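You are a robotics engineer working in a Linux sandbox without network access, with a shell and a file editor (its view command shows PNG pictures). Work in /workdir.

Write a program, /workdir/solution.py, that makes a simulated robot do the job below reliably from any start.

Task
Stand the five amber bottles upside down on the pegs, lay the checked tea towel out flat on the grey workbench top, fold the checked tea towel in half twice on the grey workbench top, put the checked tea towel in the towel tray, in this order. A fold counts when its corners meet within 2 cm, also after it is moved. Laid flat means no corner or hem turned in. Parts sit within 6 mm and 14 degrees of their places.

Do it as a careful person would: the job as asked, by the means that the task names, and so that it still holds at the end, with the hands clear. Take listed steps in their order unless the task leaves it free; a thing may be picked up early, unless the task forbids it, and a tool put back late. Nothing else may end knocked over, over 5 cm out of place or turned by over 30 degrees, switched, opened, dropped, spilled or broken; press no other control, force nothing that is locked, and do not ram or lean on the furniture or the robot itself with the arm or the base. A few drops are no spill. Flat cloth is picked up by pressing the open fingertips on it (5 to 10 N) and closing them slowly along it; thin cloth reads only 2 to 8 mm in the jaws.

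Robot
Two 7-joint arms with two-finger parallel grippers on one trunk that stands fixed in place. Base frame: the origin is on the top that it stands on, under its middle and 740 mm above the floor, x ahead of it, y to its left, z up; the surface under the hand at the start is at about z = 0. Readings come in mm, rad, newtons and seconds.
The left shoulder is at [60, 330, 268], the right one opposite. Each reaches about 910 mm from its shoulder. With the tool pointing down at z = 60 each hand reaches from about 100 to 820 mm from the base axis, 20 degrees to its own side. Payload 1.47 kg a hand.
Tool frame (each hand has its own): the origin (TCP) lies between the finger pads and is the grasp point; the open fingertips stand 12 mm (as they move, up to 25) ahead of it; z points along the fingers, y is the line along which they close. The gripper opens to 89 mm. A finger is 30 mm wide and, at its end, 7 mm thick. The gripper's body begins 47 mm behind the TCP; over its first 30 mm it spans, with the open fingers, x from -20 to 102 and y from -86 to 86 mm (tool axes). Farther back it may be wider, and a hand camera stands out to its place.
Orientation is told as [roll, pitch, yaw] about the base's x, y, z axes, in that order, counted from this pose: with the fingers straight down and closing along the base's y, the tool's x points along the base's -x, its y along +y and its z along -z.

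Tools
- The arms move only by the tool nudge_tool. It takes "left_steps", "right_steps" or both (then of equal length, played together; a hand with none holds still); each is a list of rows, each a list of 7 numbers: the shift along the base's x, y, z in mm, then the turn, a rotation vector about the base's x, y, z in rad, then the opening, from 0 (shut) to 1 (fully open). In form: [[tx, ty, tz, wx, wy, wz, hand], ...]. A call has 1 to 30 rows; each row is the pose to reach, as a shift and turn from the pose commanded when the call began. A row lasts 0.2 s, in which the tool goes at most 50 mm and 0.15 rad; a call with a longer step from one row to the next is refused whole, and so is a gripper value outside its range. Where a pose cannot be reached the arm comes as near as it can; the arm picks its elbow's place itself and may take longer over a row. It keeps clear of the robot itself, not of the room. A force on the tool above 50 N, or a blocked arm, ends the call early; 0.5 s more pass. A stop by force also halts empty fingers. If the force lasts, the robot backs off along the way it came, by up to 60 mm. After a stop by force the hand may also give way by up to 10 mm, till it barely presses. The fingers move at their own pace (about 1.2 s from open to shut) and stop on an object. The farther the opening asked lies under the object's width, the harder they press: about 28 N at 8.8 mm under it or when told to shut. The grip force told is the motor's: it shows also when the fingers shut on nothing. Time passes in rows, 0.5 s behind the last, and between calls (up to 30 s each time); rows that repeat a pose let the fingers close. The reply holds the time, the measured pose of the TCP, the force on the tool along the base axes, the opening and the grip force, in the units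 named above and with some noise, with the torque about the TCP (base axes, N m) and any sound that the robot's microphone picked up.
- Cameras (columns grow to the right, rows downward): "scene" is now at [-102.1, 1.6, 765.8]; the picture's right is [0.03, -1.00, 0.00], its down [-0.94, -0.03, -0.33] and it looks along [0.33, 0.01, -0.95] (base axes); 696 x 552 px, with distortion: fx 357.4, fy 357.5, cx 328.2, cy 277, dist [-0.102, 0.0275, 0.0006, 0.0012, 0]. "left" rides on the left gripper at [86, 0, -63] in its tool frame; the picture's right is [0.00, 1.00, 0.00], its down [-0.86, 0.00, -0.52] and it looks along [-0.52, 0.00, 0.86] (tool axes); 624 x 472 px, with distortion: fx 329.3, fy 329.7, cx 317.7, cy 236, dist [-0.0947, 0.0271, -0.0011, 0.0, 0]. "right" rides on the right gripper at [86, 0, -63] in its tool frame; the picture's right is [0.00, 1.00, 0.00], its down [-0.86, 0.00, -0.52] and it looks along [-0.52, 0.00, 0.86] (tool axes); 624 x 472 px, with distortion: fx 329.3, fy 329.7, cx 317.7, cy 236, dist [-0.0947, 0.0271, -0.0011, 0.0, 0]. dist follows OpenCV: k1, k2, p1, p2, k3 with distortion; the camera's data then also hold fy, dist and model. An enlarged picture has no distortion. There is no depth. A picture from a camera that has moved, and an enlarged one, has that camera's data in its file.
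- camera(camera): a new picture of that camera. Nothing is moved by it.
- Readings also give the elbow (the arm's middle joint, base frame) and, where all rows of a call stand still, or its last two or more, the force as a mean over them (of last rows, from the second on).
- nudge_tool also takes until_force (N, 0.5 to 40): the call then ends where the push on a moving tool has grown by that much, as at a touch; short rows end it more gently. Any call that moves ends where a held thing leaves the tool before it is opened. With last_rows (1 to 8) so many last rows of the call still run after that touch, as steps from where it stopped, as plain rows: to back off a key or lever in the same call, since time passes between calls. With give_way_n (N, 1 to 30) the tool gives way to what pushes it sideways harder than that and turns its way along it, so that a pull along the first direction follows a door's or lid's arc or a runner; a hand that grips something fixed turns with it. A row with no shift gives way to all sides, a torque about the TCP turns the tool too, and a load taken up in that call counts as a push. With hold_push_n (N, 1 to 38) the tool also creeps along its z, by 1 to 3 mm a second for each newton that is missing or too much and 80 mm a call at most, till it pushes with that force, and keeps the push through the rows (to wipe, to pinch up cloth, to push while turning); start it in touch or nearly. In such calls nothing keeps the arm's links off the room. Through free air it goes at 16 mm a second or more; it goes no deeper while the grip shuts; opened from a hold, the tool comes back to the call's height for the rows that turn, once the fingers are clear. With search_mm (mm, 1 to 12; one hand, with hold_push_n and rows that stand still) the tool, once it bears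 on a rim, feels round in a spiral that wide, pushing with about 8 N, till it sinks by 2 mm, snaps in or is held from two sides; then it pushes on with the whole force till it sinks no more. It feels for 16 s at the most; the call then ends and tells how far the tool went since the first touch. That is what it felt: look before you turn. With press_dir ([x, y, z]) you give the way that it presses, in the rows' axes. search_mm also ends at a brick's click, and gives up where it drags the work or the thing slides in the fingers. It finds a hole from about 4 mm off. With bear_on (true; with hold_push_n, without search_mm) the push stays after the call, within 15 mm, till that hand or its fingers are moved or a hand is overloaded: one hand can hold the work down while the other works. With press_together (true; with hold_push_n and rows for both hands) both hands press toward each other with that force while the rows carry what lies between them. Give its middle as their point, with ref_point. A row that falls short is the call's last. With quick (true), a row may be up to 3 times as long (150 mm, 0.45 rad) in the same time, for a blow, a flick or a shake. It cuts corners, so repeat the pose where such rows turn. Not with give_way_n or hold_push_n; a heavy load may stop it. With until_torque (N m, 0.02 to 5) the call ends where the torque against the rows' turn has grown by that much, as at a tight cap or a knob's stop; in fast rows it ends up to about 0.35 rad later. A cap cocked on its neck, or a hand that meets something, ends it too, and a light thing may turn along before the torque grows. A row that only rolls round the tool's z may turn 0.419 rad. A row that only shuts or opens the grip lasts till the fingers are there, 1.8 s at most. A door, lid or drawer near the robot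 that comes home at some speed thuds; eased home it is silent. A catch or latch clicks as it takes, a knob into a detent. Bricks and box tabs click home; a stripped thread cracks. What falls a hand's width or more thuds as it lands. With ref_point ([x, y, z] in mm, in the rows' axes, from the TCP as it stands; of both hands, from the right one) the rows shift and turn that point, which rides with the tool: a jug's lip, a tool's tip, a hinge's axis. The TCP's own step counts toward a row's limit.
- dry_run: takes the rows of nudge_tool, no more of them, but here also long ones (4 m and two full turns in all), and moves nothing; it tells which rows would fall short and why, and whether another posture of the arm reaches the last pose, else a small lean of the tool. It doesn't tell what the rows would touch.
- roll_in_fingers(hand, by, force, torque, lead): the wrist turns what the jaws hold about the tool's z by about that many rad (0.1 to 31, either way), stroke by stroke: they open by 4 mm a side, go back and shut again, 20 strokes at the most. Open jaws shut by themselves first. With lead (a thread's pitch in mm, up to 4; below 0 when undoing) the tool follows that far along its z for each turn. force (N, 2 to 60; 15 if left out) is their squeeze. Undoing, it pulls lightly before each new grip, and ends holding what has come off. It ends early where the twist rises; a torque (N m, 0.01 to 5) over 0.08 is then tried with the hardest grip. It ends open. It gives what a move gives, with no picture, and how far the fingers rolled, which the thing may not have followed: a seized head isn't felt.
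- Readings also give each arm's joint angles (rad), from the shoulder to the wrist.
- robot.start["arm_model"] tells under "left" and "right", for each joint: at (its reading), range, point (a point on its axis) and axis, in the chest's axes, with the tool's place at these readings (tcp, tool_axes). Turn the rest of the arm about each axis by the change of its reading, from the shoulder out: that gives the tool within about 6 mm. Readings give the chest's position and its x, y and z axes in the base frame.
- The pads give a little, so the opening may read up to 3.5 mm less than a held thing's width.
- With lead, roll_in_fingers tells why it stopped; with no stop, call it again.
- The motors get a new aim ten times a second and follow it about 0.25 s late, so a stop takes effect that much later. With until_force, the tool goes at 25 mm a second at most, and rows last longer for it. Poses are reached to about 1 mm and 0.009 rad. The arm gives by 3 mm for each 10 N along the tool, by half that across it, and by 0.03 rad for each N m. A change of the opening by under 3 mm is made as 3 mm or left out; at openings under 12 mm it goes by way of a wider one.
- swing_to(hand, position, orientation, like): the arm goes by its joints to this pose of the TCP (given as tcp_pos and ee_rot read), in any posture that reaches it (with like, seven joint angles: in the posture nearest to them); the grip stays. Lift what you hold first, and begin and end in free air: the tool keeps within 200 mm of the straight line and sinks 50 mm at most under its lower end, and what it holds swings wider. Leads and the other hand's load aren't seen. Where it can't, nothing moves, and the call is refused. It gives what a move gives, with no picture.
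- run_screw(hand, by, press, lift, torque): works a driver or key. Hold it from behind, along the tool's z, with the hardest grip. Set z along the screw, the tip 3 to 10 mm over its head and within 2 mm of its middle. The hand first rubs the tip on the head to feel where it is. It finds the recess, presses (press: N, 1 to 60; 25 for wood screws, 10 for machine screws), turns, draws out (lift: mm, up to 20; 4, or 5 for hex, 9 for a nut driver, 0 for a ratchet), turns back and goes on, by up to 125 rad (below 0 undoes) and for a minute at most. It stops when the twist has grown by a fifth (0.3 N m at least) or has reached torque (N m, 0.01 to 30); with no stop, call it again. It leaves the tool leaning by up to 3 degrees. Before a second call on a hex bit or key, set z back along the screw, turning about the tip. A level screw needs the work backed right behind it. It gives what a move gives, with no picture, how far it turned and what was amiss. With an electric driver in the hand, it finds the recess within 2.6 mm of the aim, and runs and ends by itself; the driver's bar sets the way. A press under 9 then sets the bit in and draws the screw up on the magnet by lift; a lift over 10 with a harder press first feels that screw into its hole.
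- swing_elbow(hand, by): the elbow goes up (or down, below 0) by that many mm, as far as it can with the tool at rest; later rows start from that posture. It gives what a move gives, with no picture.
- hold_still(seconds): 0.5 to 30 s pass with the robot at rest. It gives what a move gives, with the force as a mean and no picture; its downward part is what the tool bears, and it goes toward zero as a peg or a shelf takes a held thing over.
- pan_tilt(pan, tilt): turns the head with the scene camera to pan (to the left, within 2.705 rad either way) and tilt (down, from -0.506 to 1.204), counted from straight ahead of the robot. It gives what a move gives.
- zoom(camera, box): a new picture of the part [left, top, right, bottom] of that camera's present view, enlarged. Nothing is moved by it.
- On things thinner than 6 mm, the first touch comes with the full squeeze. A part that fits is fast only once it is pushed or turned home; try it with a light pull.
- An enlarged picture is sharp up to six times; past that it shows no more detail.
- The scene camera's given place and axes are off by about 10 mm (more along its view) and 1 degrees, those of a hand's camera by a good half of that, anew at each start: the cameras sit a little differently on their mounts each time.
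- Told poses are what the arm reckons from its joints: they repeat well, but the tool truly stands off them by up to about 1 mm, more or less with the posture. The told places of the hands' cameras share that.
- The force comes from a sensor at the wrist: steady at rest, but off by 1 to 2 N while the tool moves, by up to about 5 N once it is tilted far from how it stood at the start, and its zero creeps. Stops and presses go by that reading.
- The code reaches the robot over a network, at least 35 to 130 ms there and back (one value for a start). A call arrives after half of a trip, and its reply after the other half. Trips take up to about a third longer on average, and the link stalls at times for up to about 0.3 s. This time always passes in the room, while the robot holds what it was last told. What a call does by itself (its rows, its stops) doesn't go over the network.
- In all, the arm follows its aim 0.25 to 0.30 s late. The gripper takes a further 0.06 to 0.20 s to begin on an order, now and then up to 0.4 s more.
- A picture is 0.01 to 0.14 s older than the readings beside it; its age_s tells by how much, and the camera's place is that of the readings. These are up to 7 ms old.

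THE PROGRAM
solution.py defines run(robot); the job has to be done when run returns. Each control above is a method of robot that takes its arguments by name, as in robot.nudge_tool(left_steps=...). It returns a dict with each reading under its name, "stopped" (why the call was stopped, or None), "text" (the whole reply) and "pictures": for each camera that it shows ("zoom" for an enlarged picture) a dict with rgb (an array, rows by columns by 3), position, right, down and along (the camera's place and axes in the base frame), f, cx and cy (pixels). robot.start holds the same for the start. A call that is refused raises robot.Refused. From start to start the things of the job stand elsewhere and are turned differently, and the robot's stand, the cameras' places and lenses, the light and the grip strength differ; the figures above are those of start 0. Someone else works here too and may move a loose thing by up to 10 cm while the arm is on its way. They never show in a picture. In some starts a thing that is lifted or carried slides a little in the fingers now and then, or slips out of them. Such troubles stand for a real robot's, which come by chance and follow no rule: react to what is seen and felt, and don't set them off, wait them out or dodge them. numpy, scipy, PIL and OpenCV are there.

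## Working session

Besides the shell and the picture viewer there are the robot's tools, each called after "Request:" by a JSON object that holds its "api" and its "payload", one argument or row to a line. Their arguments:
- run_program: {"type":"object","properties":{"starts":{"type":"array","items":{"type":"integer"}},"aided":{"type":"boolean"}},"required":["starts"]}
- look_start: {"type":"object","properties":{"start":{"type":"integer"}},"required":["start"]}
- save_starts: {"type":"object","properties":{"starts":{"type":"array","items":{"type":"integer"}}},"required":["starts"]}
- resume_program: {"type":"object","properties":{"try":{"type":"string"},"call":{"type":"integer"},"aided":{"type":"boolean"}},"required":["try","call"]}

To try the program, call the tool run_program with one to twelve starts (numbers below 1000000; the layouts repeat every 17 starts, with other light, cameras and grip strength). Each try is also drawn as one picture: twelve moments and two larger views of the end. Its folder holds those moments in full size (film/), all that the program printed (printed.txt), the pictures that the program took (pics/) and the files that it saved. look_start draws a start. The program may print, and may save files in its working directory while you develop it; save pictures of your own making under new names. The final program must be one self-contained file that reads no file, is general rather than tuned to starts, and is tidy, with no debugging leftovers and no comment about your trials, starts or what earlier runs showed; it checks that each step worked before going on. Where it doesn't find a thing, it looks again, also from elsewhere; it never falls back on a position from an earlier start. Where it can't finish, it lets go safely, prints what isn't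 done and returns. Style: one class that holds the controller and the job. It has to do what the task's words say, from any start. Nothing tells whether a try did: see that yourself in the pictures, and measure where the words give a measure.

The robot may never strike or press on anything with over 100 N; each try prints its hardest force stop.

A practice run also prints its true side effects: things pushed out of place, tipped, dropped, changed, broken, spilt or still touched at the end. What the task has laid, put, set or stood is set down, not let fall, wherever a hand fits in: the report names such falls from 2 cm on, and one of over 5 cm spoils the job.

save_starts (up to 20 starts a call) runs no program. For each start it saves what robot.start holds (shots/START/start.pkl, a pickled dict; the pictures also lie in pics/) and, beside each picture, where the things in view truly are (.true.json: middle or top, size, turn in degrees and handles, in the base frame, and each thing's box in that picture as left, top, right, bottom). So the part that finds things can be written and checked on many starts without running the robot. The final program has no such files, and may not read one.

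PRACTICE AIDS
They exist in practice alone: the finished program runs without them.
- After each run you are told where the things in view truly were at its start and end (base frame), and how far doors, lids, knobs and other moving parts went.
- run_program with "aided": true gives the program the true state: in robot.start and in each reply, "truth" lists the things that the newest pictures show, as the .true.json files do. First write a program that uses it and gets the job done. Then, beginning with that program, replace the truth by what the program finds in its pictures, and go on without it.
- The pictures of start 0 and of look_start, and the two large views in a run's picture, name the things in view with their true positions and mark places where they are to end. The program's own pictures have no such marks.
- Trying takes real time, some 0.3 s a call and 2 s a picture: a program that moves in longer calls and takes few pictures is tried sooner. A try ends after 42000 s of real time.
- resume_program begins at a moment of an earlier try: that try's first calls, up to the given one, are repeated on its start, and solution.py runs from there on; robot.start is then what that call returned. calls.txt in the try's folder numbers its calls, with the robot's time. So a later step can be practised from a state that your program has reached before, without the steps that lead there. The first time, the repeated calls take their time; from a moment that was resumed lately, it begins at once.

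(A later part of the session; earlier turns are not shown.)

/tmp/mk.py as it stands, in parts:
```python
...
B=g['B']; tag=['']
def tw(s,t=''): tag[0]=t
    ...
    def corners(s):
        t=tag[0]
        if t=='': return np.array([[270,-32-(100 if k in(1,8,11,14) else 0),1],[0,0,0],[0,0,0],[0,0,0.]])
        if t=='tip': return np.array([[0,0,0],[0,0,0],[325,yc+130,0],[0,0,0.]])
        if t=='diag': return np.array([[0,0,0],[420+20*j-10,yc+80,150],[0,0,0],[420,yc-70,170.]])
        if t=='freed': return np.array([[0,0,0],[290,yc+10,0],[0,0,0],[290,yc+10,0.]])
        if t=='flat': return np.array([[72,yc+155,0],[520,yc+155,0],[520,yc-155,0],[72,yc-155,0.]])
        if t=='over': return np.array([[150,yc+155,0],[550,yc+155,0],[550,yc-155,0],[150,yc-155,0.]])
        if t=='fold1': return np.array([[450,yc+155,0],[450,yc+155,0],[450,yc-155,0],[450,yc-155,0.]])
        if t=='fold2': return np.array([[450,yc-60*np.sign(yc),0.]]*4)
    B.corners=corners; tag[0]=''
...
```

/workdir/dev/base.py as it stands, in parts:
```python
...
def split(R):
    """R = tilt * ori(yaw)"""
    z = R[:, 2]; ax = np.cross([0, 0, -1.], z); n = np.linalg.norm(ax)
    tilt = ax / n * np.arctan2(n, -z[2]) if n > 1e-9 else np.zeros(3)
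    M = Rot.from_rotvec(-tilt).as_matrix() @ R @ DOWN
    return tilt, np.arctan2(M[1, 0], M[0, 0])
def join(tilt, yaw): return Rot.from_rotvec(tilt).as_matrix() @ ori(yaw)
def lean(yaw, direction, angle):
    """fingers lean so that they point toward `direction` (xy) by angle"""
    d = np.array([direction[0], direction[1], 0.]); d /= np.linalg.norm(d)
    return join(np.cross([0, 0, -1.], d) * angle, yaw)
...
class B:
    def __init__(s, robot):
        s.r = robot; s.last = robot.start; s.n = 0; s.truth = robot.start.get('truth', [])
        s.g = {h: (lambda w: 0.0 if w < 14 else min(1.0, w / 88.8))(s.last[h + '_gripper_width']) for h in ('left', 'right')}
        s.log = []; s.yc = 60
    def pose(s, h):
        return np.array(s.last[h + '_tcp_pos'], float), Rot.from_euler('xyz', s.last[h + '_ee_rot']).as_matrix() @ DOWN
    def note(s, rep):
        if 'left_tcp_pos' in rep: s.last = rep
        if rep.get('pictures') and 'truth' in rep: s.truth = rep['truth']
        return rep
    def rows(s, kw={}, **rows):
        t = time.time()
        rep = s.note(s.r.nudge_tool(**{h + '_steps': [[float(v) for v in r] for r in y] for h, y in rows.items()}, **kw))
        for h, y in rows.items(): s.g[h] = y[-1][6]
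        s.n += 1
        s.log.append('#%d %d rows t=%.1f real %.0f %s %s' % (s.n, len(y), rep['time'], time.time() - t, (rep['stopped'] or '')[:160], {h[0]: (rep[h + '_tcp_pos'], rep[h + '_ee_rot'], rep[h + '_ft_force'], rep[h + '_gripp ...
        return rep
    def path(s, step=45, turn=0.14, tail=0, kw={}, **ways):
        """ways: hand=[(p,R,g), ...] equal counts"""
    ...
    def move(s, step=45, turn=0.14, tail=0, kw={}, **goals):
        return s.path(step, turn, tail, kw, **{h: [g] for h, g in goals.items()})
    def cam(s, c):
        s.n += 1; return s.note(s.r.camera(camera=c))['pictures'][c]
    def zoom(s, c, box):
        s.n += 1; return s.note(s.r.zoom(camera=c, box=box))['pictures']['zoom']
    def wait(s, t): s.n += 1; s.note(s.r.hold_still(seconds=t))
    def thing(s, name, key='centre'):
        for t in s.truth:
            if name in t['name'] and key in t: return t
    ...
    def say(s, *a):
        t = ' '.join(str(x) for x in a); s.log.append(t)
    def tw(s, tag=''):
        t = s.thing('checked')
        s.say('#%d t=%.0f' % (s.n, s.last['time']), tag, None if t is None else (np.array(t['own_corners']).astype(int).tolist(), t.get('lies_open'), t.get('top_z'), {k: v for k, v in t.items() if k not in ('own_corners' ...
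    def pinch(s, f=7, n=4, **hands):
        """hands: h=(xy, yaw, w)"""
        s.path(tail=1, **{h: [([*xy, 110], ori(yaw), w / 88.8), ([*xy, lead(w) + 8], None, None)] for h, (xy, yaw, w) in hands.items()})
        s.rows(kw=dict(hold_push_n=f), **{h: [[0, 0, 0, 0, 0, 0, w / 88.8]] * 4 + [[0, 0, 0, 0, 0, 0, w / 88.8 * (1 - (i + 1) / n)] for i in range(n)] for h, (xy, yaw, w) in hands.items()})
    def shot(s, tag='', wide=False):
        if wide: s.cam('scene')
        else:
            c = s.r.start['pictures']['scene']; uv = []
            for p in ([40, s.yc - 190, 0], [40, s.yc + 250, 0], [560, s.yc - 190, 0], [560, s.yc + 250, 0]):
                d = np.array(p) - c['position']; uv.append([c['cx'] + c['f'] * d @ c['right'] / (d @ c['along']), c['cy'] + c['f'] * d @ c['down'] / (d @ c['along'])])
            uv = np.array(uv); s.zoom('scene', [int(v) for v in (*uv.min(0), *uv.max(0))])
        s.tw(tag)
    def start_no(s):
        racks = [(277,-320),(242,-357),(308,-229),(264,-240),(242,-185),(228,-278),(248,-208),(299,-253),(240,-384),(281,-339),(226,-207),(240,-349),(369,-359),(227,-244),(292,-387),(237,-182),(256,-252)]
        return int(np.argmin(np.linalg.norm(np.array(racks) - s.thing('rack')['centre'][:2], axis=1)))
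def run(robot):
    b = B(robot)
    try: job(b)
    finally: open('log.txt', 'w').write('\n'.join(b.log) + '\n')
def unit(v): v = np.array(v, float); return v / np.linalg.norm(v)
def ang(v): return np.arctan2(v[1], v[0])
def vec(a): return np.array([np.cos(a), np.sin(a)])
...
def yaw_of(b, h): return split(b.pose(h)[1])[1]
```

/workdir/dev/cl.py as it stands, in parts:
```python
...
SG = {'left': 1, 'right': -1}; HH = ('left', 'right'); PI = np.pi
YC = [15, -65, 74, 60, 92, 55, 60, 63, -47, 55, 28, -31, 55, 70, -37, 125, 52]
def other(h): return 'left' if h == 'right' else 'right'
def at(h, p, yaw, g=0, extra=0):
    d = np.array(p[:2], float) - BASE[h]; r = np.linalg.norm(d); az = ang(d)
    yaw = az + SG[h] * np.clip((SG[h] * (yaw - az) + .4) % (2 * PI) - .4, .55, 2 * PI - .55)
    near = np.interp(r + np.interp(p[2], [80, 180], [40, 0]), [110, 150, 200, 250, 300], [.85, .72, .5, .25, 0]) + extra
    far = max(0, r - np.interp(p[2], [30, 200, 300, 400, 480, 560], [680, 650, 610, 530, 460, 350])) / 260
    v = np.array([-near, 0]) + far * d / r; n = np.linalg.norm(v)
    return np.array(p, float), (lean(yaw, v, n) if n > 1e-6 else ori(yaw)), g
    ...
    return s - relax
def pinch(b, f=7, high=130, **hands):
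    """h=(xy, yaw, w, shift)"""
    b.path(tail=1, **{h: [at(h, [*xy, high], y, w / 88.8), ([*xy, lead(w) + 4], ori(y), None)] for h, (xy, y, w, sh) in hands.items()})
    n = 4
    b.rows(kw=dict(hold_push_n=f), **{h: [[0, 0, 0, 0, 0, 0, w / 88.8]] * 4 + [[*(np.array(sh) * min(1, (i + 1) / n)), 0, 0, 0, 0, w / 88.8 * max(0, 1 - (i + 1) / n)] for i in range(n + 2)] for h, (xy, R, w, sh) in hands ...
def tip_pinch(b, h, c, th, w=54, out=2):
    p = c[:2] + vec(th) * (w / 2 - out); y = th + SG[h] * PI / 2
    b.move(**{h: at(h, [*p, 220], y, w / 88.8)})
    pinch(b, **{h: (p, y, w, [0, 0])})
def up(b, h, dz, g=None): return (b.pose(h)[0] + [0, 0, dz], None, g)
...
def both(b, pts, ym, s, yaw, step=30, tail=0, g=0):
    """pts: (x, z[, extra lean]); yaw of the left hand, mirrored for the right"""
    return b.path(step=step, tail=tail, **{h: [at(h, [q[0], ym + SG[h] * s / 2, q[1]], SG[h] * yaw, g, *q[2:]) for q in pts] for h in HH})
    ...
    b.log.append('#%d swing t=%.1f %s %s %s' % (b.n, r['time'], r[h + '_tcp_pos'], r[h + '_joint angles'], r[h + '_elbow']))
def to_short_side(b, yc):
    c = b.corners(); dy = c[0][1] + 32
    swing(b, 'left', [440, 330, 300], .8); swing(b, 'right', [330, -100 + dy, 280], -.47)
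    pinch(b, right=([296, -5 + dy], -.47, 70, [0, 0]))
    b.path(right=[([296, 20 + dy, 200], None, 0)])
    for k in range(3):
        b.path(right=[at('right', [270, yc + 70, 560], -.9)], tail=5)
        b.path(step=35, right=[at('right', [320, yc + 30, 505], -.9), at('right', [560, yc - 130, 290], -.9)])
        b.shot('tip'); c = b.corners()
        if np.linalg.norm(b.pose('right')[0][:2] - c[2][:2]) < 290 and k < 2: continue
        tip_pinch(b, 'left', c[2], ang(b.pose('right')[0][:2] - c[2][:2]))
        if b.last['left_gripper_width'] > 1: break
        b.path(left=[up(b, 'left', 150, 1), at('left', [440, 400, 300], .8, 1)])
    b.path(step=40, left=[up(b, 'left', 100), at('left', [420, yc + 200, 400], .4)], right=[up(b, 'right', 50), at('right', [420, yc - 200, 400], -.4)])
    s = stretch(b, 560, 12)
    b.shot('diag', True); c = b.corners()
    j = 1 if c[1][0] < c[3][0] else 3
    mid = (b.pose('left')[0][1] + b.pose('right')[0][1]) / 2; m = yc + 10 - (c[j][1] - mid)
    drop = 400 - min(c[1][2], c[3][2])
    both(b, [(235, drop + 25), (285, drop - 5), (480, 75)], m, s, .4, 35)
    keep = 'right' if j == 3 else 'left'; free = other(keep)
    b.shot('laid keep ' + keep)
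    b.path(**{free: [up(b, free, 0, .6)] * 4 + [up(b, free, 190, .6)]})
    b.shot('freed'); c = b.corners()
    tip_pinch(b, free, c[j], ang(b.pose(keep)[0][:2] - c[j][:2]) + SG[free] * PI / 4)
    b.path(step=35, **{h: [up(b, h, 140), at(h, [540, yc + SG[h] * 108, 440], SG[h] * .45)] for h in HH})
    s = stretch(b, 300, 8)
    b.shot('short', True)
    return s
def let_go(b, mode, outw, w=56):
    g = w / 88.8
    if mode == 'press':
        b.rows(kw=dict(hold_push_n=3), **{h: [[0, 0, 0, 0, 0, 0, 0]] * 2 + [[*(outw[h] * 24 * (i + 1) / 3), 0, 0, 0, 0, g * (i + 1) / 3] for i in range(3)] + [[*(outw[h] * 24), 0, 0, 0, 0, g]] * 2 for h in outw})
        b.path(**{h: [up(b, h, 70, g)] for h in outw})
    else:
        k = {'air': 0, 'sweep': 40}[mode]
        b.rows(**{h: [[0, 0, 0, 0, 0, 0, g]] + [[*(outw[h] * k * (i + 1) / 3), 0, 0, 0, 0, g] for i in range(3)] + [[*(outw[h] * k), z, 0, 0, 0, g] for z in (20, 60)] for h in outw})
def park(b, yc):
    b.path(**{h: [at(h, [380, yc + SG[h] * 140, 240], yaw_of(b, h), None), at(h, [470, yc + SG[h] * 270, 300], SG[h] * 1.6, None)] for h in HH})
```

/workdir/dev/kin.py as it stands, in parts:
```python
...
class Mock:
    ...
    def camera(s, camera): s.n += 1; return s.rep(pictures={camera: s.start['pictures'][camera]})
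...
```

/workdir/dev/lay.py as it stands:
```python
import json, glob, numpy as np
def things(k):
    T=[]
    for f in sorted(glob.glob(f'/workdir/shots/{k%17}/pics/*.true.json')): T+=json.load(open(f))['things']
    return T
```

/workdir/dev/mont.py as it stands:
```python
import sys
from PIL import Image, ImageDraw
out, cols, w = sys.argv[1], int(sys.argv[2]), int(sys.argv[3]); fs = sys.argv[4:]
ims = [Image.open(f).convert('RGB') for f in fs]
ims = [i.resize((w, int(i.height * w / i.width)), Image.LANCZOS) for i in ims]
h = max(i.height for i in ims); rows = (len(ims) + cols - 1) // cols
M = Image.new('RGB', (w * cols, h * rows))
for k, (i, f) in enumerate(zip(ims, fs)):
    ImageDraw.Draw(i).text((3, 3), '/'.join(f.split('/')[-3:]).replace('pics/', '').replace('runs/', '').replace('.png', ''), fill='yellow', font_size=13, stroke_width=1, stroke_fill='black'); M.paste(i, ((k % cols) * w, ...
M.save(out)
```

```bash
cd /workdir; python3 - <<'E'
s=open('dev/base.py').read()
s=s.replace("s.log = []; s.yc = 60","s.log = []; s.yc = 60; s.tags = []")
s=s.replace("""    def cam(s, c):
        s.n += 1; return s.note(s.r.camera(camera=c))['pictures'][c]
    def zoom(s, c, box):
        s.n += 1; return s.note(s.r.zoom(camera=c, box=box))['pictures']['zoom']""","""    def keep(s, p, tag, c):
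        s.tags.append(dict(tag=tag, cam=c, truth=s.truth, pic={k: v for k, v in p.items() if k != 'rgb'}, rep={k: v for k, v in s.last.items() if k not in ('pictures', 'text', 'truth')})); return p
    def cam(s, c, tag=''):
        s.n += 1; return s.keep(s.note(s.r.camera(camera=c))['pictures'][c], tag, c)
    def zoom(s, c, box, tag=''):
        s.n += 1; return s.keep(s.note(s.r.zoom(camera=c, box=box))['pictures']['zoom'], tag, c)""")
s=s.replace("if wide: s.cam('scene')","if wide: s.cam('scene', tag)").replace("(*uv.min(0), *uv.max(0))])","(*uv.min(0), *uv.max(0))], tag)")
s=s.replace("    finally: open('log.txt', 'w').write('\\n'.join(b.log) + '\\n')","    finally: open('log.txt', 'w').write('\\n'.join(b.log) + '\\n'); pickle.dump(b.tags, open('tags.pkl', 'wb'))")
open('dev/base.py','w').write(s)
s=open('dev/cl.py').read()
s=s.replace("def pinch(b, f=7, high=130, **hands):","def pinch(b, f=7, high=130, n=3, **hands):").replace("    n = 4\n","").replace("for i in range(n + 2)]","for i in range(n + 1)]")
s=s.replace("def to_short_side(b, yc):","def to_short_side(b, yc, w3=54, out3=2):")
old=s[s.index("    both(b, [(235, drop + 25)"):s.index("    b.path(**{free: [up(b, free, 0, .6)]")]
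s=s.replace(old,"""    keep = 'right' if j == 3 else 'left'; free = other(keep)
    for k in range(3):
        both(b, [(230, drop + 15), (360, drop - 25), (490, 95)], m, s, .4, 35)
        b.shot('laid'); c = b.corners(); L = np.linalg.norm(c[j] - c[0 if j == 3 else 2]); b.say('side', round(L))
        if L > 262 or k == 2: break
        both(b, [(420, drop + 60)], m, s, .4, 45)
""")
s=s.replace("tip_pinch(b, free, c[j], ang(b.pose(keep)[0][:2] - c[j][:2]) + SG[free] * PI / 4)","tip_pinch(b, free, c[j], ang(b.pose(keep)[0][:2] - c[j][:2]) + SG[free] * PI / 4, w3, out3)")
s=s[:s.index("def let_go")]
s+='''def park(b, yc):
    b.path(**{h: [at(h, [420, yc + SG[h] * 170, 250], yaw_of(b, h), None), at(h, [470, yc + SG[h] * 270, 320], yaw_of(b, h), None)] for h in HH})
def opening(b, hs, w, dz=70):
    b.rows(**{h: [[0, 0, 0, 0, 0, 0, w / 88.8]] + [[0, 0, z, 0, 0, 0, w / 88.8] for z in (10, 35, dz)] for h in hs})
'''
open('dev/cl.py','w').write(s)
E
cat > dev/tag.py <<'E'
"""tag.py run tags(comma) out cols width starts... : montage"""
import sys, glob, pickle, subprocess, numpy as np
from PIL import Image
def shots(run, k):
    d = f'/workdir/runs/{run}_start{k}'; T = pickle.load(open(d + '/tags.pkl', 'rb')); P = sorted(p for p in glob.glob(d + '/pics/*.png') if '/000_' not in p)
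    for t, p in zip(T, P): t['file'] = p
    return T
def load(t): return dict(t['pic'], rgb=np.array(Image.open(t['file']).convert('RGB')))
if __name__ == '__main__':
    run, tags, out, cols, w = sys.argv[1:6]; fs = []
    for tag in tags.split(','):
        for k in sys.argv[6:]: fs += [t['file'] for t in shots(run, k) if t['tag'] == tag][-1:]
    subprocess.run(['python3', '/workdir/dev/mont.py', out, cols, w, *fs])
E
cat > dev/e10.py <<'E'
def box(b, pts):
    c = b.r.start['pictures']['scene']; d = np.array(pts, float) - c['position']; uv = np.c_[c['cx'] + c['f'] * (d @ c['right']) / (d @ c['along']), c['cy'] + c['f'] * (d @ c['down']) / (d @ c['along'])]
    return [int(v) for v in (*np.maximum(uv.min(0), 0), *np.minimum(uv.max(0), [695, 551]))]
def survey(b, yc):
    r = np.array(b.thing('rack')['centre'][:2]); B = np.mean([t['centre'][:2] for t in b.truth if 'bottle' in t['name']], 0); c = (r * .6 + B * .4)
    b.move(left=at('left', [440, 330, 320], .8, 1), right=at('right', [430, -90 + min(0, yc), 330], 1.4, 1))
    b.cam('scene', 'scene'); b.zoom('scene', box(b, [[x, B[1] + y, z] for x in (120, 540) for y in (-190, 190) for z in (0, 90)]), 'bottles')
    b.zoom('scene', box(b, [[x, B[1] + 400 + y, 0] for x in (120, 420) for y in (-190, 190)]), 'heap')
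    for y in (1.4, PI, 4.9):
        b.move(right=at('right', [*(c + vec(y + PI) * 45 + [20, 0]), 250], y, 1), tail=1); b.cam('right', 'hand%.0f' % y)
def pair(b, pts, a, s, yaw, step=25, tail=0):
    """both hands side by side; the line from right to left has angle a + 90 degrees"""
    return b.path(step=step, tail=tail, **{h: [at(h, [*(np.array(q[:2]) + SG[h] * vec(a + PI / 2) * s / 2), q[2]], yaw[h] + a) for q in pts] for h in HH})
def job(b):
    k = b.start_no(); yc = b.yc = YC[k]; Q = -PI / 2
    i = [13, 9, 5, 3, 2, 7, 12, 0, 1, 8, 11, 14].index(k)
    survey(b, yc); b.cam('scene')
    w3, out3 = [(54, 2), (72, 2), (64, -14), (56, -24)][i % 4]; b.say('w3', w3, out3)
    s = to_short_side(b, yc, w3, out3)
    if s > 290: return
    both(b, [(570, 330), (400, 160, .2), (300, 110, .3), (200, 80, .2), (145, 50, .1)], yc, s, .45)
    opening(b, HH, 60)
    b.path(**{h: [at(h, [380, yc + SG[h] * 150, 250], SG[h] * .6, None), at(h, [470, yc + SG[h] * 270, 320], SG[h] * 1.6, None)] for h in HH})
    b.shot('flat'); c = b.corners()
    far = sorted(np.argsort(-c[:, 0])[:2], key=lambda j: -c[j][1]); near = sorted(np.argsort(c[:, 0])[:2], key=lambda j: -c[j][1])
    if np.linalg.norm(c[far[0]] - c[far[1]]) < 280 or c[far][:, 0].min() < 400: return
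    ey = unit(c[far[0]][:2] - c[far[1]][:2]); ex = unit(np.array([ey[1], -ey[0]]) + unit(c[far, :2].sum(0) - c[near, :2].sum(0))); ey = np.array([-ex[1], ex[0]]); a0 = ang(ex)
    m = c[far, :2].mean(0) - ex * 225; w = [44, 36, 50][i % 3]; b.say('w1', w)
    F = 'right' if yc > 0 else 'left'; N = other(F); turn = -SG[F] * PI / 2; Y = PI - turn; s = 264
    b.move(**{h: at(h, [400, yc + SG[h] * 200, 260], Y, w / 88.8) for h in HH})
    pinch(b, high=150, **{h: (m + SG[h] * ey * s / 2, a0 + Y, w, [0, 0]) for h in HH})
    pair(b, [(*m, 150), (350, yc, 262)], 0, s, dict(left=Y, right=Y), 30)
    def turned(t, y, z): return {h: (np.array([352, y, z]) + SG[h] * s / 2 * np.r_[vec(t + PI / 2), 0], lean(Y + t, [-1, 0], .2 * abs(t / turn) * (h == F)), 0) for h in HH}
    W = [turned(turn * f, yc - 110 * f ** 2, 262) for f in (.25, .5, .75, 1)]
    b.path(step=40, tail=2, **{h: [q[h] for q in W] for h in HH}); b.shot('hang1', True)
    W = [turned(turn, yc - 108, 238), turned(turn, yc - 70, 212), turned(turn, yc + 115, 36)]
    b.path(step=25, **{h: [q[h] for q in W] for h in HH})
    opening(b, HH, 60)
    b.move(**{F: at(F, [500, yc + SG[F] * 130, 270], PI, None), N: at(N, [310, yc + SG[N] * 170, 250], PI, None)})
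    b.move(**{h: at(h, [470, yc + SG[h] * 270, 320], Q, None) for h in HH})
    b.shot('fold1'); c = b.corners()
    if np.ptp(c[:, 1]) > 90: return
    o = np.argsort(c[:, 0]); A = c[o[:2], :2].mean(0); Bf = c[o[2:], :2].mean(0); ex = unit(Bf - A); ey = np.array([-ex[1], ex[0]]); a0 = ang(ex); m = (A + Bf) / 2
    V = ['A', 'C', 'B', 'D', 'E', 'C', 'A', 'B', 'C', 'A', 'D', 'E'][i]; b.say('fold2', V); YY = dict(left=Q, right=Q); ym = yc + 5
    if V in 'ABE':
        w = 84 if V != 'E' else 56; P = dict(left=(m + ey * 206, a0 + Q, w, [0, 0]), right=(m + ey * 18, a0 + Q, w, [0, 0])); s = 188
        if V == 'E':
            P['right'] = (m + ey * 19 - ex * 8, a0 + PI, 44, [*(ey * 0)]); YY['right'] = PI; s = 180; P['left'] = (m + ey * 212, a0 + Q, w, [0, 0])
        pinch(b, high=150, f=dict(A=4, B=14, E=7)[V], n=dict(A=1, B=8, E=3)[V], **P); b.cam('right', 'p2'); b.tw('p2')
        c0 = m + ey * 112
        pair(b, [(*c0, 110), (290, ym, 180)], 0, s, YY, 25, 1); b.shot('hang2', True)
        pair(b, [(295, ym, 160), (345, ym, 135), (470, ym, 38)], 0, s, YY, 20)
        opening(b, HH, 66)
    else:
        w = 52; P = dict(left=(Bf + ey * 206 - ex * (w / 2 - 3), a0 + Q, w, [0, 0])); s = 186
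        if V == 'D': P['right'] = (Bf + ey * 14 - ex * (w / 2 - 3), a0 + Q, w, [0, 0])
        else: P['right'] = (Bf + vec(a0 + PI * .75) * (w / 2 - 2), a0 + Q - PI / 4, w, [0, 0]); YY['right'] = Q - PI / 4; s = 178
        pinch(b, high=150, **P); b.cam('right', 'p2'); b.tw('p2')
        pair(b, [(450, ym, 170), (470, ym, 310)], 0, s, YY, 30, 2)
        pair(b, [(465, ym, 285), (420, ym, 255), (325, ym, 165)], 0, s, YY, 22)
        b.shot('half'); c = b.corners(); T = c[o[:2], :2].mean(0); tip = c[o[2:], :2].mean(0); p = b.pose('right')[0][:2]
        goal = T - (tip - p) - (np.array([18., -18]) if V == 'C' else np.array([22., 0])); goal = goal + [0, s / 2]
        pair(b, [(goal[0] - 25, goal[1], 70), (*goal, 33)], 0, s, YY, 20)
        b.cam('right', 'over'); b.tw('over')
        opening(b, HH, 66)
    park(b, yc); b.shot('fold2'); c = b.corners(); o = c[:, :2].mean(0)
    b.zoom('scene', box(b, [[o[0] + x, o[1] + y, 0] for x in (-90, 90) for y in (-70, 110)]), 'stack')
    if np.linalg.norm(c[:, :2] - o, axis=1).max() > 70: return
    b.cam('scene'); T = b.thing('tray', 'top'); t = np.array(T['top'][:2]); ta = np.radians(T['yaw'] - 90)
    K = ['spine', 'side'][[0, 1, 1, 0, 1, 0, 1, 0, 1, 0, 1, 0][i]]; b.say('carry', K); d = 1 if V in 'ABE' else -1; YY = dict(left=Q, right=Q)
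    if K == 'spine': e = o[0] + d * 152; w = 76
    else: d = -d; e = d * (d * c[:, 0]).max(); w = 64
    x = e - d * (w / 2 - 8); s = 188
    pinch(b, high=150, right=([x, o[1] + 16], Q, w, [0, 0]), left=([x, o[1] + 16 + s], Q, w, [0, 0])); b.say('held', b.last['left_gripper_width'], b.last['right_gripper_width'])
    u = vec(ta) * d
    pair(b, [(x - d * 30, o[1] + 110, 110), (x - d * 70, o[1] + 110, 195)], 0, s, YY, 25)
    pair(b, [(*(t - u * 90), 195)], ta, s, YY, 35, 2); b.shot('hang3', True)
    pair(b, [(*(t - u * 90), 160), (*(t - u * 50), 130), (*(t + u * 65), 42)], ta, s, YY, 20)
    opening(b, HH, 60)
    b.move(right=at('right', [430, 0, 300], Q, None), left=at('left', [520, 330, 330], Q, None))
    b.move(left=at('left', [480, 130, 330], Q, None), right=at('right', [430, -160, 300], Q, None))
    b.yc = t[1]; b.shot('tray')
E
cat dev/base.py dev/cl.py dev/e10.py > solution.py
python3 - <<'E'
s=open('/tmp/mk.py').read()
s=s.replace("        if t=='fold1': return np.array([[450,yc+155,0],[450,yc+155,0],[450,yc-155,0],[450,yc-155,0.]])","        if t=='fold1': return np.array([[200,yc-105,0],[200,yc-105,0],[505,yc-105,0],[505,yc-105,0.]])\n        if t=='laid': return np.array([[0,0,0],[300,0,0],[0,0,0],[300,0,0.]])\n        if t=='half': return np.array([[450,yc-105,0],[450,yc-105,0],[325,yc-90,0],[325,yc-90,0.]])")
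s=s.replace("[[450,yc-60*np.sign(yc),0.]]","[[450 if k in (9,3,7,1,11) else 330,yc-105,0.]]")
open('/tmp/mk.py','w').write(s)
E
python3 /tmp/mk.py q 13 9 5 3 2 7 12 0 1 8 11 14
```

```text
-- 13
43 {'ELBOW': -150} l[220, -40, 262] r[484, -40, 262]
45 {'ELBOW': -181} l[220, 185, 36] r[484, 185, 36]
46 {'ELBOW': -198} l[220, 185, 106] r[484, 185, 106]
47 {'ELBOW': -184} l[310, 240, 250] r[500, -60, 270]
53 {'ELBOW': -111} l[290, 169, 180] r[290, -19, 180]
55 {'ELBOW': -122} l[470, 169, 38] r[470, -19, 38]
64 {'GAP': (-16, 'fore', 'wrist')} l[253, 518, 195] r[257, 330, 195]
66 {'GAP': (-12, 'fore', 'wrist')} l[408, 521, 42] r[412, 333, 42]
-- 9
43 {'ELBOW': -144} l[220, -55, 262] r[484, -55, 262]
45 {'ELBOW': -176} l[220, 170, 36] r[484, 170, 36]
46 {'ELBOW': -193} l[220, 170, 106] r[484, 170, 106]
47 {'ELBOW': -182} l[310, 225, 250] r[500, -75, 270]
66 {'GAP': (-5, 'fore', 'wrist')} l[254, 509, 195] r[260, 321, 195]
68 {'GAP': (-3, 'fore', 'wrist')} l[409, 514, 42] r[415, 326, 42]
-- 5
43 {'ELBOW': -144} l[220, -55, 262] r[484, -55, 262]
45 {'ELBOW': -175} l[220, 170, 36] r[484, 170, 36]
46 {'ELBOW': -193} l[220, 170, 106] r[484, 170, 106]
47 {'ELBOW': -181} l[310, 225, 250] r[500, -75, 270]
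53 {'ELBOW': -123} l[290, 154, 180] r[290, -34, 180]
55 {'ELBOW': -131} l[470, 154, 38] r[470, -34, 38]
66 {'GAP': (-13, 'fore', 'wrist')} l[288, 464, 42] r[278, 276, 42]
67 {'GAP': (-24, 'fore', 'wrist')} l[288, 464, 112] r[278, 276, 112]
68 {'GAP': (-10, 'fore', 'wrist')} l[520, 330, 330] r[430, 0, 300]
-- 3
43 {'ELBOW': -146} l[220, -50, 262] r[484, -50, 262]
45 {'ELBOW': -176} l[220, 175, 36] r[484, 175, 36]
46 {'ELBOW': -194} l[220, 175, 106] r[484, 175, 106]
47 {'ELBOW': -182} l[310, 230, 250] r[500, -70, 270]
68 {'GAP': (-8, 'fore', 'wrist')} l[257, 492, 42] r[261, 304, 42]
69 {'GAP': (-22, 'fore', 'wrist')} l[257, 492, 112] r[261, 304, 112]
70 {'GAP': (-9, 'fore', 'wrist')} l[520, 330, 330] r[430, 0, 300]
-- 2
43 {'ELBOW': -147} l[220, -36, 262] r[484, -36, 262]
45 {'ELBOW': -174} l[220, 189, 36] r[484, 189, 36]
46 {'ELBOW': -194} l[220, 189, 106] r[484, 189, 106]
47 {'ELBOW': -181} l[310, 244, 250] r[500, -56, 270]
53 {'ELBOW': -112} l[290, 169, 180] r[290, -11, 180]
55 {'ELBOW': -121} l[470, 169, 38] r[470, -11, 38]
66 {'GAP': (2, 'fore', 'wrist')} l[277, 462, 42] r[290, 274, 42]
67 {'GAP': (-5, 'fore', 'wrist')} l[277, 462, 112] r[290, 274, 112]
68 {'GAP': (8, 'fore', 'wrist')} l[520, 330, 330] r[430, 0, 300]
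-- 7
43 {'ELBOW': -148} l[220, -47, 262] r[484, -47, 262]
45 {'ELBOW': -179} l[220, 178, 36] r[484, 178, 36]
46 {'ELBOW': -196} l[220, 178, 106] r[484, 178, 106]
47 {'ELBOW': -183} l[310, 233, 250] r[500, -67, 270]
68 {'GAP': (-4, 'fore', 'wrist')} l[300, 470, 42] r[290, 282, 42]
69 {'GAP': (-15, 'fore', 'wrist')} l[300, 470, 112] r[290, 282, 112]
70 {'GAP': (-2, 'fore', 'wrist')} l[520, 330, 330] r[430, 0, 300]
-- 12
43 {'ELBOW': -138} l[220, -55, 262] r[484, -55, 262]
45 {'ELBOW': -165} l[220, 170, 36] r[484, 170, 36]
46 {'ELBOW': -187} l[220, 170, 106] r[484, 170, 106]
47 {'ELBOW': -177} l[310, 225, 250] r[500, -75, 270]
53 {'ELBOW': -123} l[290, 154, 180] r[290, -34, 180]
55 {'ELBOW': -130} l[470, 154, 38] r[470, -34, 38]
66 {'GAP': (6, 'fore', 'wrist')} l[281, 471, 42] r[297, 283, 42]
67 {'GAP': (0, 'fore', 'wrist')} l[281, 471, 112] r[297, 283, 112]
68 {'GAP': (12, 'fore', 'wrist')} l[520, 330, 330] r[430, 0, 300]
-- 0
43 {'ELBOW': -119} l[220, -95, 262] r[484, -95, 262]
45 {'ELBOW': -142} l[220, 130, 36] r[484, 130, 36]
46 {'ELBOW': -168} l[220, 130, 106] r[484, 130, 106]
47 {'ELBOW': -164} l[310, 185, 250] r[500, -115, 270]
53 {'ELBOW': -129} l[290, 114, 180] r[290, -74, 180]
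55 {'ELBOW': -126} l[470, 114, 38] r[470, -74, 38]
64 {'GAP': (-12, 'fore', 'wrist')} l[216, 403, 195] r[267, 222, 195]
66 {'GAP': (-10, 'fore', 'wrist')} l[365, 445, 42] r[416, 265, 42]
-- 1
39 {'ELBOW': -101} l[295, 67, 27] r[295, -197, 27]
42 {'SHORT left': (11, 10, np.float64(0.02)), 'FAST left': 11, 'LIMIT left': (11, 3), 'ELBOW': -186} l[477, -168, 258] r[220, -175, 262]
44 {'SHORT left': (0, 4, np.float64(0.01)), 'LIMIT left': (0, 3), 'FAST left': 1, 'GAP': (-12, 'fore', 'wrist'), 'ELBOW': -190} l[508, -78, 43] r[220, 50, 36]
45 {'SHORT left': (3, 3, np.float64(0.01)), 'FAST left': 3, 'GAP': (-29, 'fore', 'wrist'), 'ELBOW': -125} l[506, -76, 112] r[220, 50, 106]
46 {'FAST left': 0, 'GAP': (-36, 'fore', 'wrist'), 'ELBOW': -125} l[500, 65, 270] r[310, -235, 250]
-- 8
42 {'FAST left': 11, 'ELBOW': -185} l[483, -156, 261] r[220, -157, 262]
44 {'SHORT left': (1, 10, np.float64(0.03)), 'FAST left': 2, 'GAP': (-8, 'fore', 'wrist'), 'ELBOW': -188} l[573, 19, 40] r[220, 68, 36]
45 {'GAP': (-8, 'fore', 'wrist'), 'ELBOW': -131} l[572, 19, 110] r[220, 68, 106]
46 {'FAST left': 0, 'ELBOW': -132} l[500, 83, 270] r[310, -217, 250]
49 {'LIMIT left': (3, 7), 'FAST right': 9} l[353, 54, 18] r[352, -134, 18]
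50 {'LIMIT left': (0, 7)} l[353, 54, 18] r[352, -134, 18]
52 {'ELBOW': -103} l[290, 52, 180] r[290, -136, 180]
-- 11
35 {'ELBOW': -102} l[145, 102, 120] r[145, -164, 120]
39 {'ELBOW': -110} l[295, 101, 29] r[295, -163, 29]
41 {'ELBOW': -107} l[350, 101, 262] r[350, -163, 262]
42 {'ELBOW': -180} l[484, -141, 262] r[220, -141, 262]
44 {'GAP': (10, 'fore', 'wrist'), 'ELBOW': -184} l[484, 84, 36] r[220, 84, 36]
45 {'GAP': (-1, 'fore', 'wrist'), 'ELBOW': -112} l[484, 84, 106] r[220, 84, 106]
46 {'GAP': (11, 'fore', 'wrist'), 'ELBOW': -119} l[500, 99, 270] r[310, -201, 250]
-- 14
42 {'ELBOW': -183} l[484, -147, 262] r[220, -147, 262]
44 {'ELBOW': -187} l[484, 78, 36] r[220, 78, 36]
45 {'ELBOW': -127} l[484, 78, 106] r[220, 78, 106]
46 {'ELBOW': -129} l[500, 93, 270] r[310, -207, 250]
52 {'ELBOW': -113} l[290, 58, 180] r[290, -122, 180]
54 {'ELBOW': -108} l[470, 58, 38] r[470, -122, 38]
```

```bash
cd /workdir; python3 /tmp/mk.py v 1 | sed -n '22,40p' | cut -c1-200;  python3 /tmp/mk.py v 9 | sed -n '25,40p' | cut -c1-200; python3 -c "
import pickle,numpy as np
s=pickle.load(open('shots/0/start.pkl','rb')); m=s['arm_model']['left']; print(np.round(m['range'],2).tolist()); print(np.round(m['point']).tolist(), m['tcp'], np.round(m['axis'],2).tolist())"
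```

```text
32 {} l[540, 43, 440][-0.02, 0.16, 0.65, 1.34, -0.12, 1.42, -2.08] r[540, -173, 440][0.22, 0.15, 0.12, 1.26, -0.02, 1.7, -2.36]
34 {} l[145, 68, 50][0.33, -0.39, 0.99, 2.86, 0.72, 0.67, -2.02] r[145, -198, 50][0.39, -0.26, 0.21, 2.93, 0.43, 1.05, -2.44]
35 {} l[145, 68, 120][0.42, -0.67, 0.81, 2.79, 0.66, 1.02, -2.01] r[145, -198, 120][0.38, -0.53, 0.18, 2.87, 0.38, 1.37, -2.37]
36 {} l[470, 205, 320][-0.34, -0.21, 0.57, 1.96, 0.12, 1.36, -1.34] r[470, -335, 320][-0.11, -0.24, 0.09, 2.02, 0.02, 1.35, -1.57]
38 {} l[400, 135, 260][-0.75, -0.64, 1.03, 2.2, 0.56, 1.35, 1.61] r[400, -265, 260][-0.03, -0.45, 0.19, 2.37, 0.09, 1.21, -1.46]
39 {'ELBOW': -101} l[295, 67, 27][-0.75, -0.73, 1.71, 2.58, 1.12, 0.82, 1.63] r[295, -197, 27][0.09, -0.2, 0.5, 2.95, 0.26, 0.38, -1.23]
40 {} l[295, 67, 27][-0.75, -0.73, 1.71, 2.58, 1.12, 0.82, 1.63] r[295, -197, 27][0.09, -0.2, 0.5, 2.95, 0.26, 0.38, -1.23]
41 {} l[350, 67, 262][-0.6, -0.71, 1.05, 2.19, 0.62, 1.39, 1.77] r[350, -197, 262][0.06, -0.57, 0.31, 2.44, 0.17, 1.26, -1.31]
42 {'SHORT left': (11, 10, np.float64(0.02)), 'FAST left': 11, 'LIMIT left': (11, 3), 'ELBOW': -186} l[477, -168, 258][-2.31, -1.04, 3.02, 0.35, 0.26, 1.88, 0.83] r[220, -175, 262][-0.17, -1.19, 0.58,
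44 {'SHORT left': (0, 4, np.float64(0.01)), 'LIMIT left': (0, 3), 'FAST left': 1, 'GAP': (-12, 'fore', 'wrist'), 'ELBOW': -190} l[508, -78, 43][-2.25, -1.52, 1.6, 0.25, 1.38, 2.04, 0.56] r[220, 50, 36
45 {'SHORT left': (3, 3, np.float64(0.01)), 'FAST left': 3, 'GAP': (-29, 'fore', 'wrist'), 'ELBOW': -125} l[506, -76, 112][-2.28, -1.24, 2.73, 0.43, 0.27, 1.94, 0.63] r[220, 50, 106][-0.47, -0.94, 1.5
46 {'FAST left': 0, 'GAP': (-36, 'fore', 'wrist'), 'ELBOW': -125} l[500, 65, 270][-2.0, -0.15, 2.49, 1.77, 0.1, 1.25, 0.47] r[310, -235, 250][-0.55, -0.79, 0.66, 2.46, 0.44, 1.54, -0.14]
47 {} l[470, 205, 320][-2.09, 0.23, 2.47, 1.96, -0.14, 1.36, 1.99] r[470, -335, 320][-0.44, -0.26, 0.37, 2.02, 0.09, 1.36, -1.67]
49 {} l[482, 36, 27][-2.07, -0.51, 2.67, 2.05, 0.37, 0.66, 1.92] r[488, -153, 27][-0.22, 0.4, 0.59, 2.26, -0.41, 0.58, -0.1]
50 {} l[482, 36, 27][-2.07, -0.51, 2.67, 2.05, 0.37, 0.66, 1.92] r[488, -153, 27][-0.22, 0.4, 0.59, 2.26, -0.41, 0.58, -0.1]
52 {} l[470, 29, 310][-1.92, -0.12, 2.51, 1.69, 0.07, 1.36, 2.15] r[470, -149, 310][-0.39, -0.15, 0.75, 1.92, 0.1, 1.33, -0.46]
53 {} l[325, 29, 165][-1.79, 0.17, 2.65, 2.39, -0.1, 0.9, 2.5] r[325, -149, 165][-0.16, -0.58, 0.73, 2.63, 0.44, 1.01, -0.55]
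55 {} l[432, 32, 33][-1.97, -0.4, 2.65, 2.21, 0.33, 0.6, 2.01] r[432, -146, 33][-0.39, 0.3, 0.81, 2.44, -0.42, 0.54, -0.02]
57 {} l[432, 32, 103][-1.9, -0.23, 2.56, 2.18, 0.18, 0.77, 2.11] r[432, -146, 103][-0.55, 0.03, 1.01, 2.42, -0.04, 0.71, -0.29]
36 {} l[145, 188, 120][0.25, -0.57, 0.36, 2.86, 0.47, 1.38, -2.4] r[145, -78, 120][0.79, -0.57, 0.42, 2.84, 0.4, 0.91, -1.81]
37 {} l[470, 325, 320][-0.3, -0.24, 0.27, 2.02, 0.07, 1.36, -1.59] r[470, -215, 320][0.2, -0.18, 0.07, 1.97, 0.01, 1.35, -1.28]
39 {} l[400, 255, 260][-0.2, -0.47, 0.36, 2.36, 0.17, 1.22, -1.51] r[400, -145, 260][-0.07, -0.34, 0.5, 2.25, 0.18, 1.2, 1.92]
40 {} l[295, 187, 29][-0.09, -0.22, 0.74, 2.93, 0.38, 0.4, -1.28] r[295, -77, 29][-0.09, 0.05, 0.89, 2.7, -0.1, 0.41, 2.47]
41 {} l[295, 187, 29][-0.09, -0.22, 0.74, 2.93, 0.38, 0.4, -1.28] r[295, -77, 29][-0.09, 0.05, 0.89, 2.7, -0.1, 0.41, 2.47]
42 {} l[350, 187, 262][-0.11, -0.6, 0.46, 2.42, 0.26, 1.28, -1.37] r[350, -77, 262][-0.04, -0.4, 0.66, 2.25, 0.26, 1.23, 2.06]
43 {'ELBOW': -144} l[220, -55, 262][-0.43, -0.93, 1.16, 2.08, 0.83, 1.56, 0.49] r[484, -55, 262][-0.06, 0.3, 0.69, 1.61, -0.07, 1.46, 0.64]
45 {'ELBOW': -176} l[220, 170, 36][-0.2, -1.0, 1.35, 2.99, 1.26, 1.04, -0.03] r[484, 170, 36][0.52, 1.07, 0.55, 1.06, -0.35, 1.25, 0.98]
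46 {'ELBOW': -193} l[220, 170, 106][-0.12, -1.18, 1.01, 2.95, 0.96, 1.29, 0.05] r[484, 170, 106][0.52, 0.99, 0.58, 1.0, -0.32, 1.38, 0.98]
47 {'ELBOW': -182} l[310, 225, 250][-0.58, -0.83, 0.7, 2.46, 0.48, 1.55, -0.15] r[500, -75, 270][-0.1, 0.13, 0.67, 1.79, -0.09, 1.25, 0.59]
48 {} l[470, 325, 320][-1.37, -0.62, 1.04, 1.99, 0.53, 1.51, 1.11] r[470, -215, 320][-0.22, -0.2, 0.45, 1.97, 0.09, 1.36, -1.38]
50 {} l[482, 156, 27][-1.56, -0.86, 1.9, 2.21, 1.09, 0.94, 1.23] r[488, -33, 27][0.1, 0.54, 0.52, 2.02, -0.42, 0.68, 0.11]
51 {} l[482, 156, 27][-1.56, -0.86, 1.9, 2.21, 1.09, 0.94, 1.23] r[488, -33, 27][0.1, 0.54, 0.52, 2.02, -0.42, 0.68, 0.11]
53 {} l[470, 149, 310][-1.2, -0.66, 1.23, 1.88, 0.62, 1.52, 1.48] r[470, -29, 310][-0.03, 0.13, 0.71, 1.69, -0.09, 1.36, -0.09]
54 {} l[325, 149, 165][-0.65, -1.01, 1.08, 2.57, 0.88, 1.33, 1.44] r[325, -29, 165][0.05, -0.21, 0.78, 2.39, 0.18, 0.91, -0.08]
56 {} l[432, 152, 33][-1.33, -0.85, 1.79, 2.37, 1.13, 0.95, 1.24] r[432, -26, 33][0.06, 0.44, 0.62, 2.19, -0.43, 0.63, 0.21]
[[-3.05, 3.05], [-2.02, 2.06], [-3.05, 3.05], [-0.05, 3.16], [-3.05, 3.05], [-1.66, 3.11], [-3.05, 3.05]]
[[60.0, 330.0, 0.0], [60.0, 330.0, 0.0], [4.0, 396.0, 280.0], [44.0, 366.0, 295.0], [319.0, 149.0, 279.0], [319.0, 149.0, 279.0], [378.0, 101.0, 182.0]] [378.3, 101.1, 32.1] [[0.0, 0.0, -1.0], [0.76, 0.65, 0.0], [0.19, -0.23, -0.96], [0.62, 0.79, -0.06], [-0.75, 0.61, 0.26], [0.63, 0.78, 0.0], [0.0, -0.0, 1.0]]
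```

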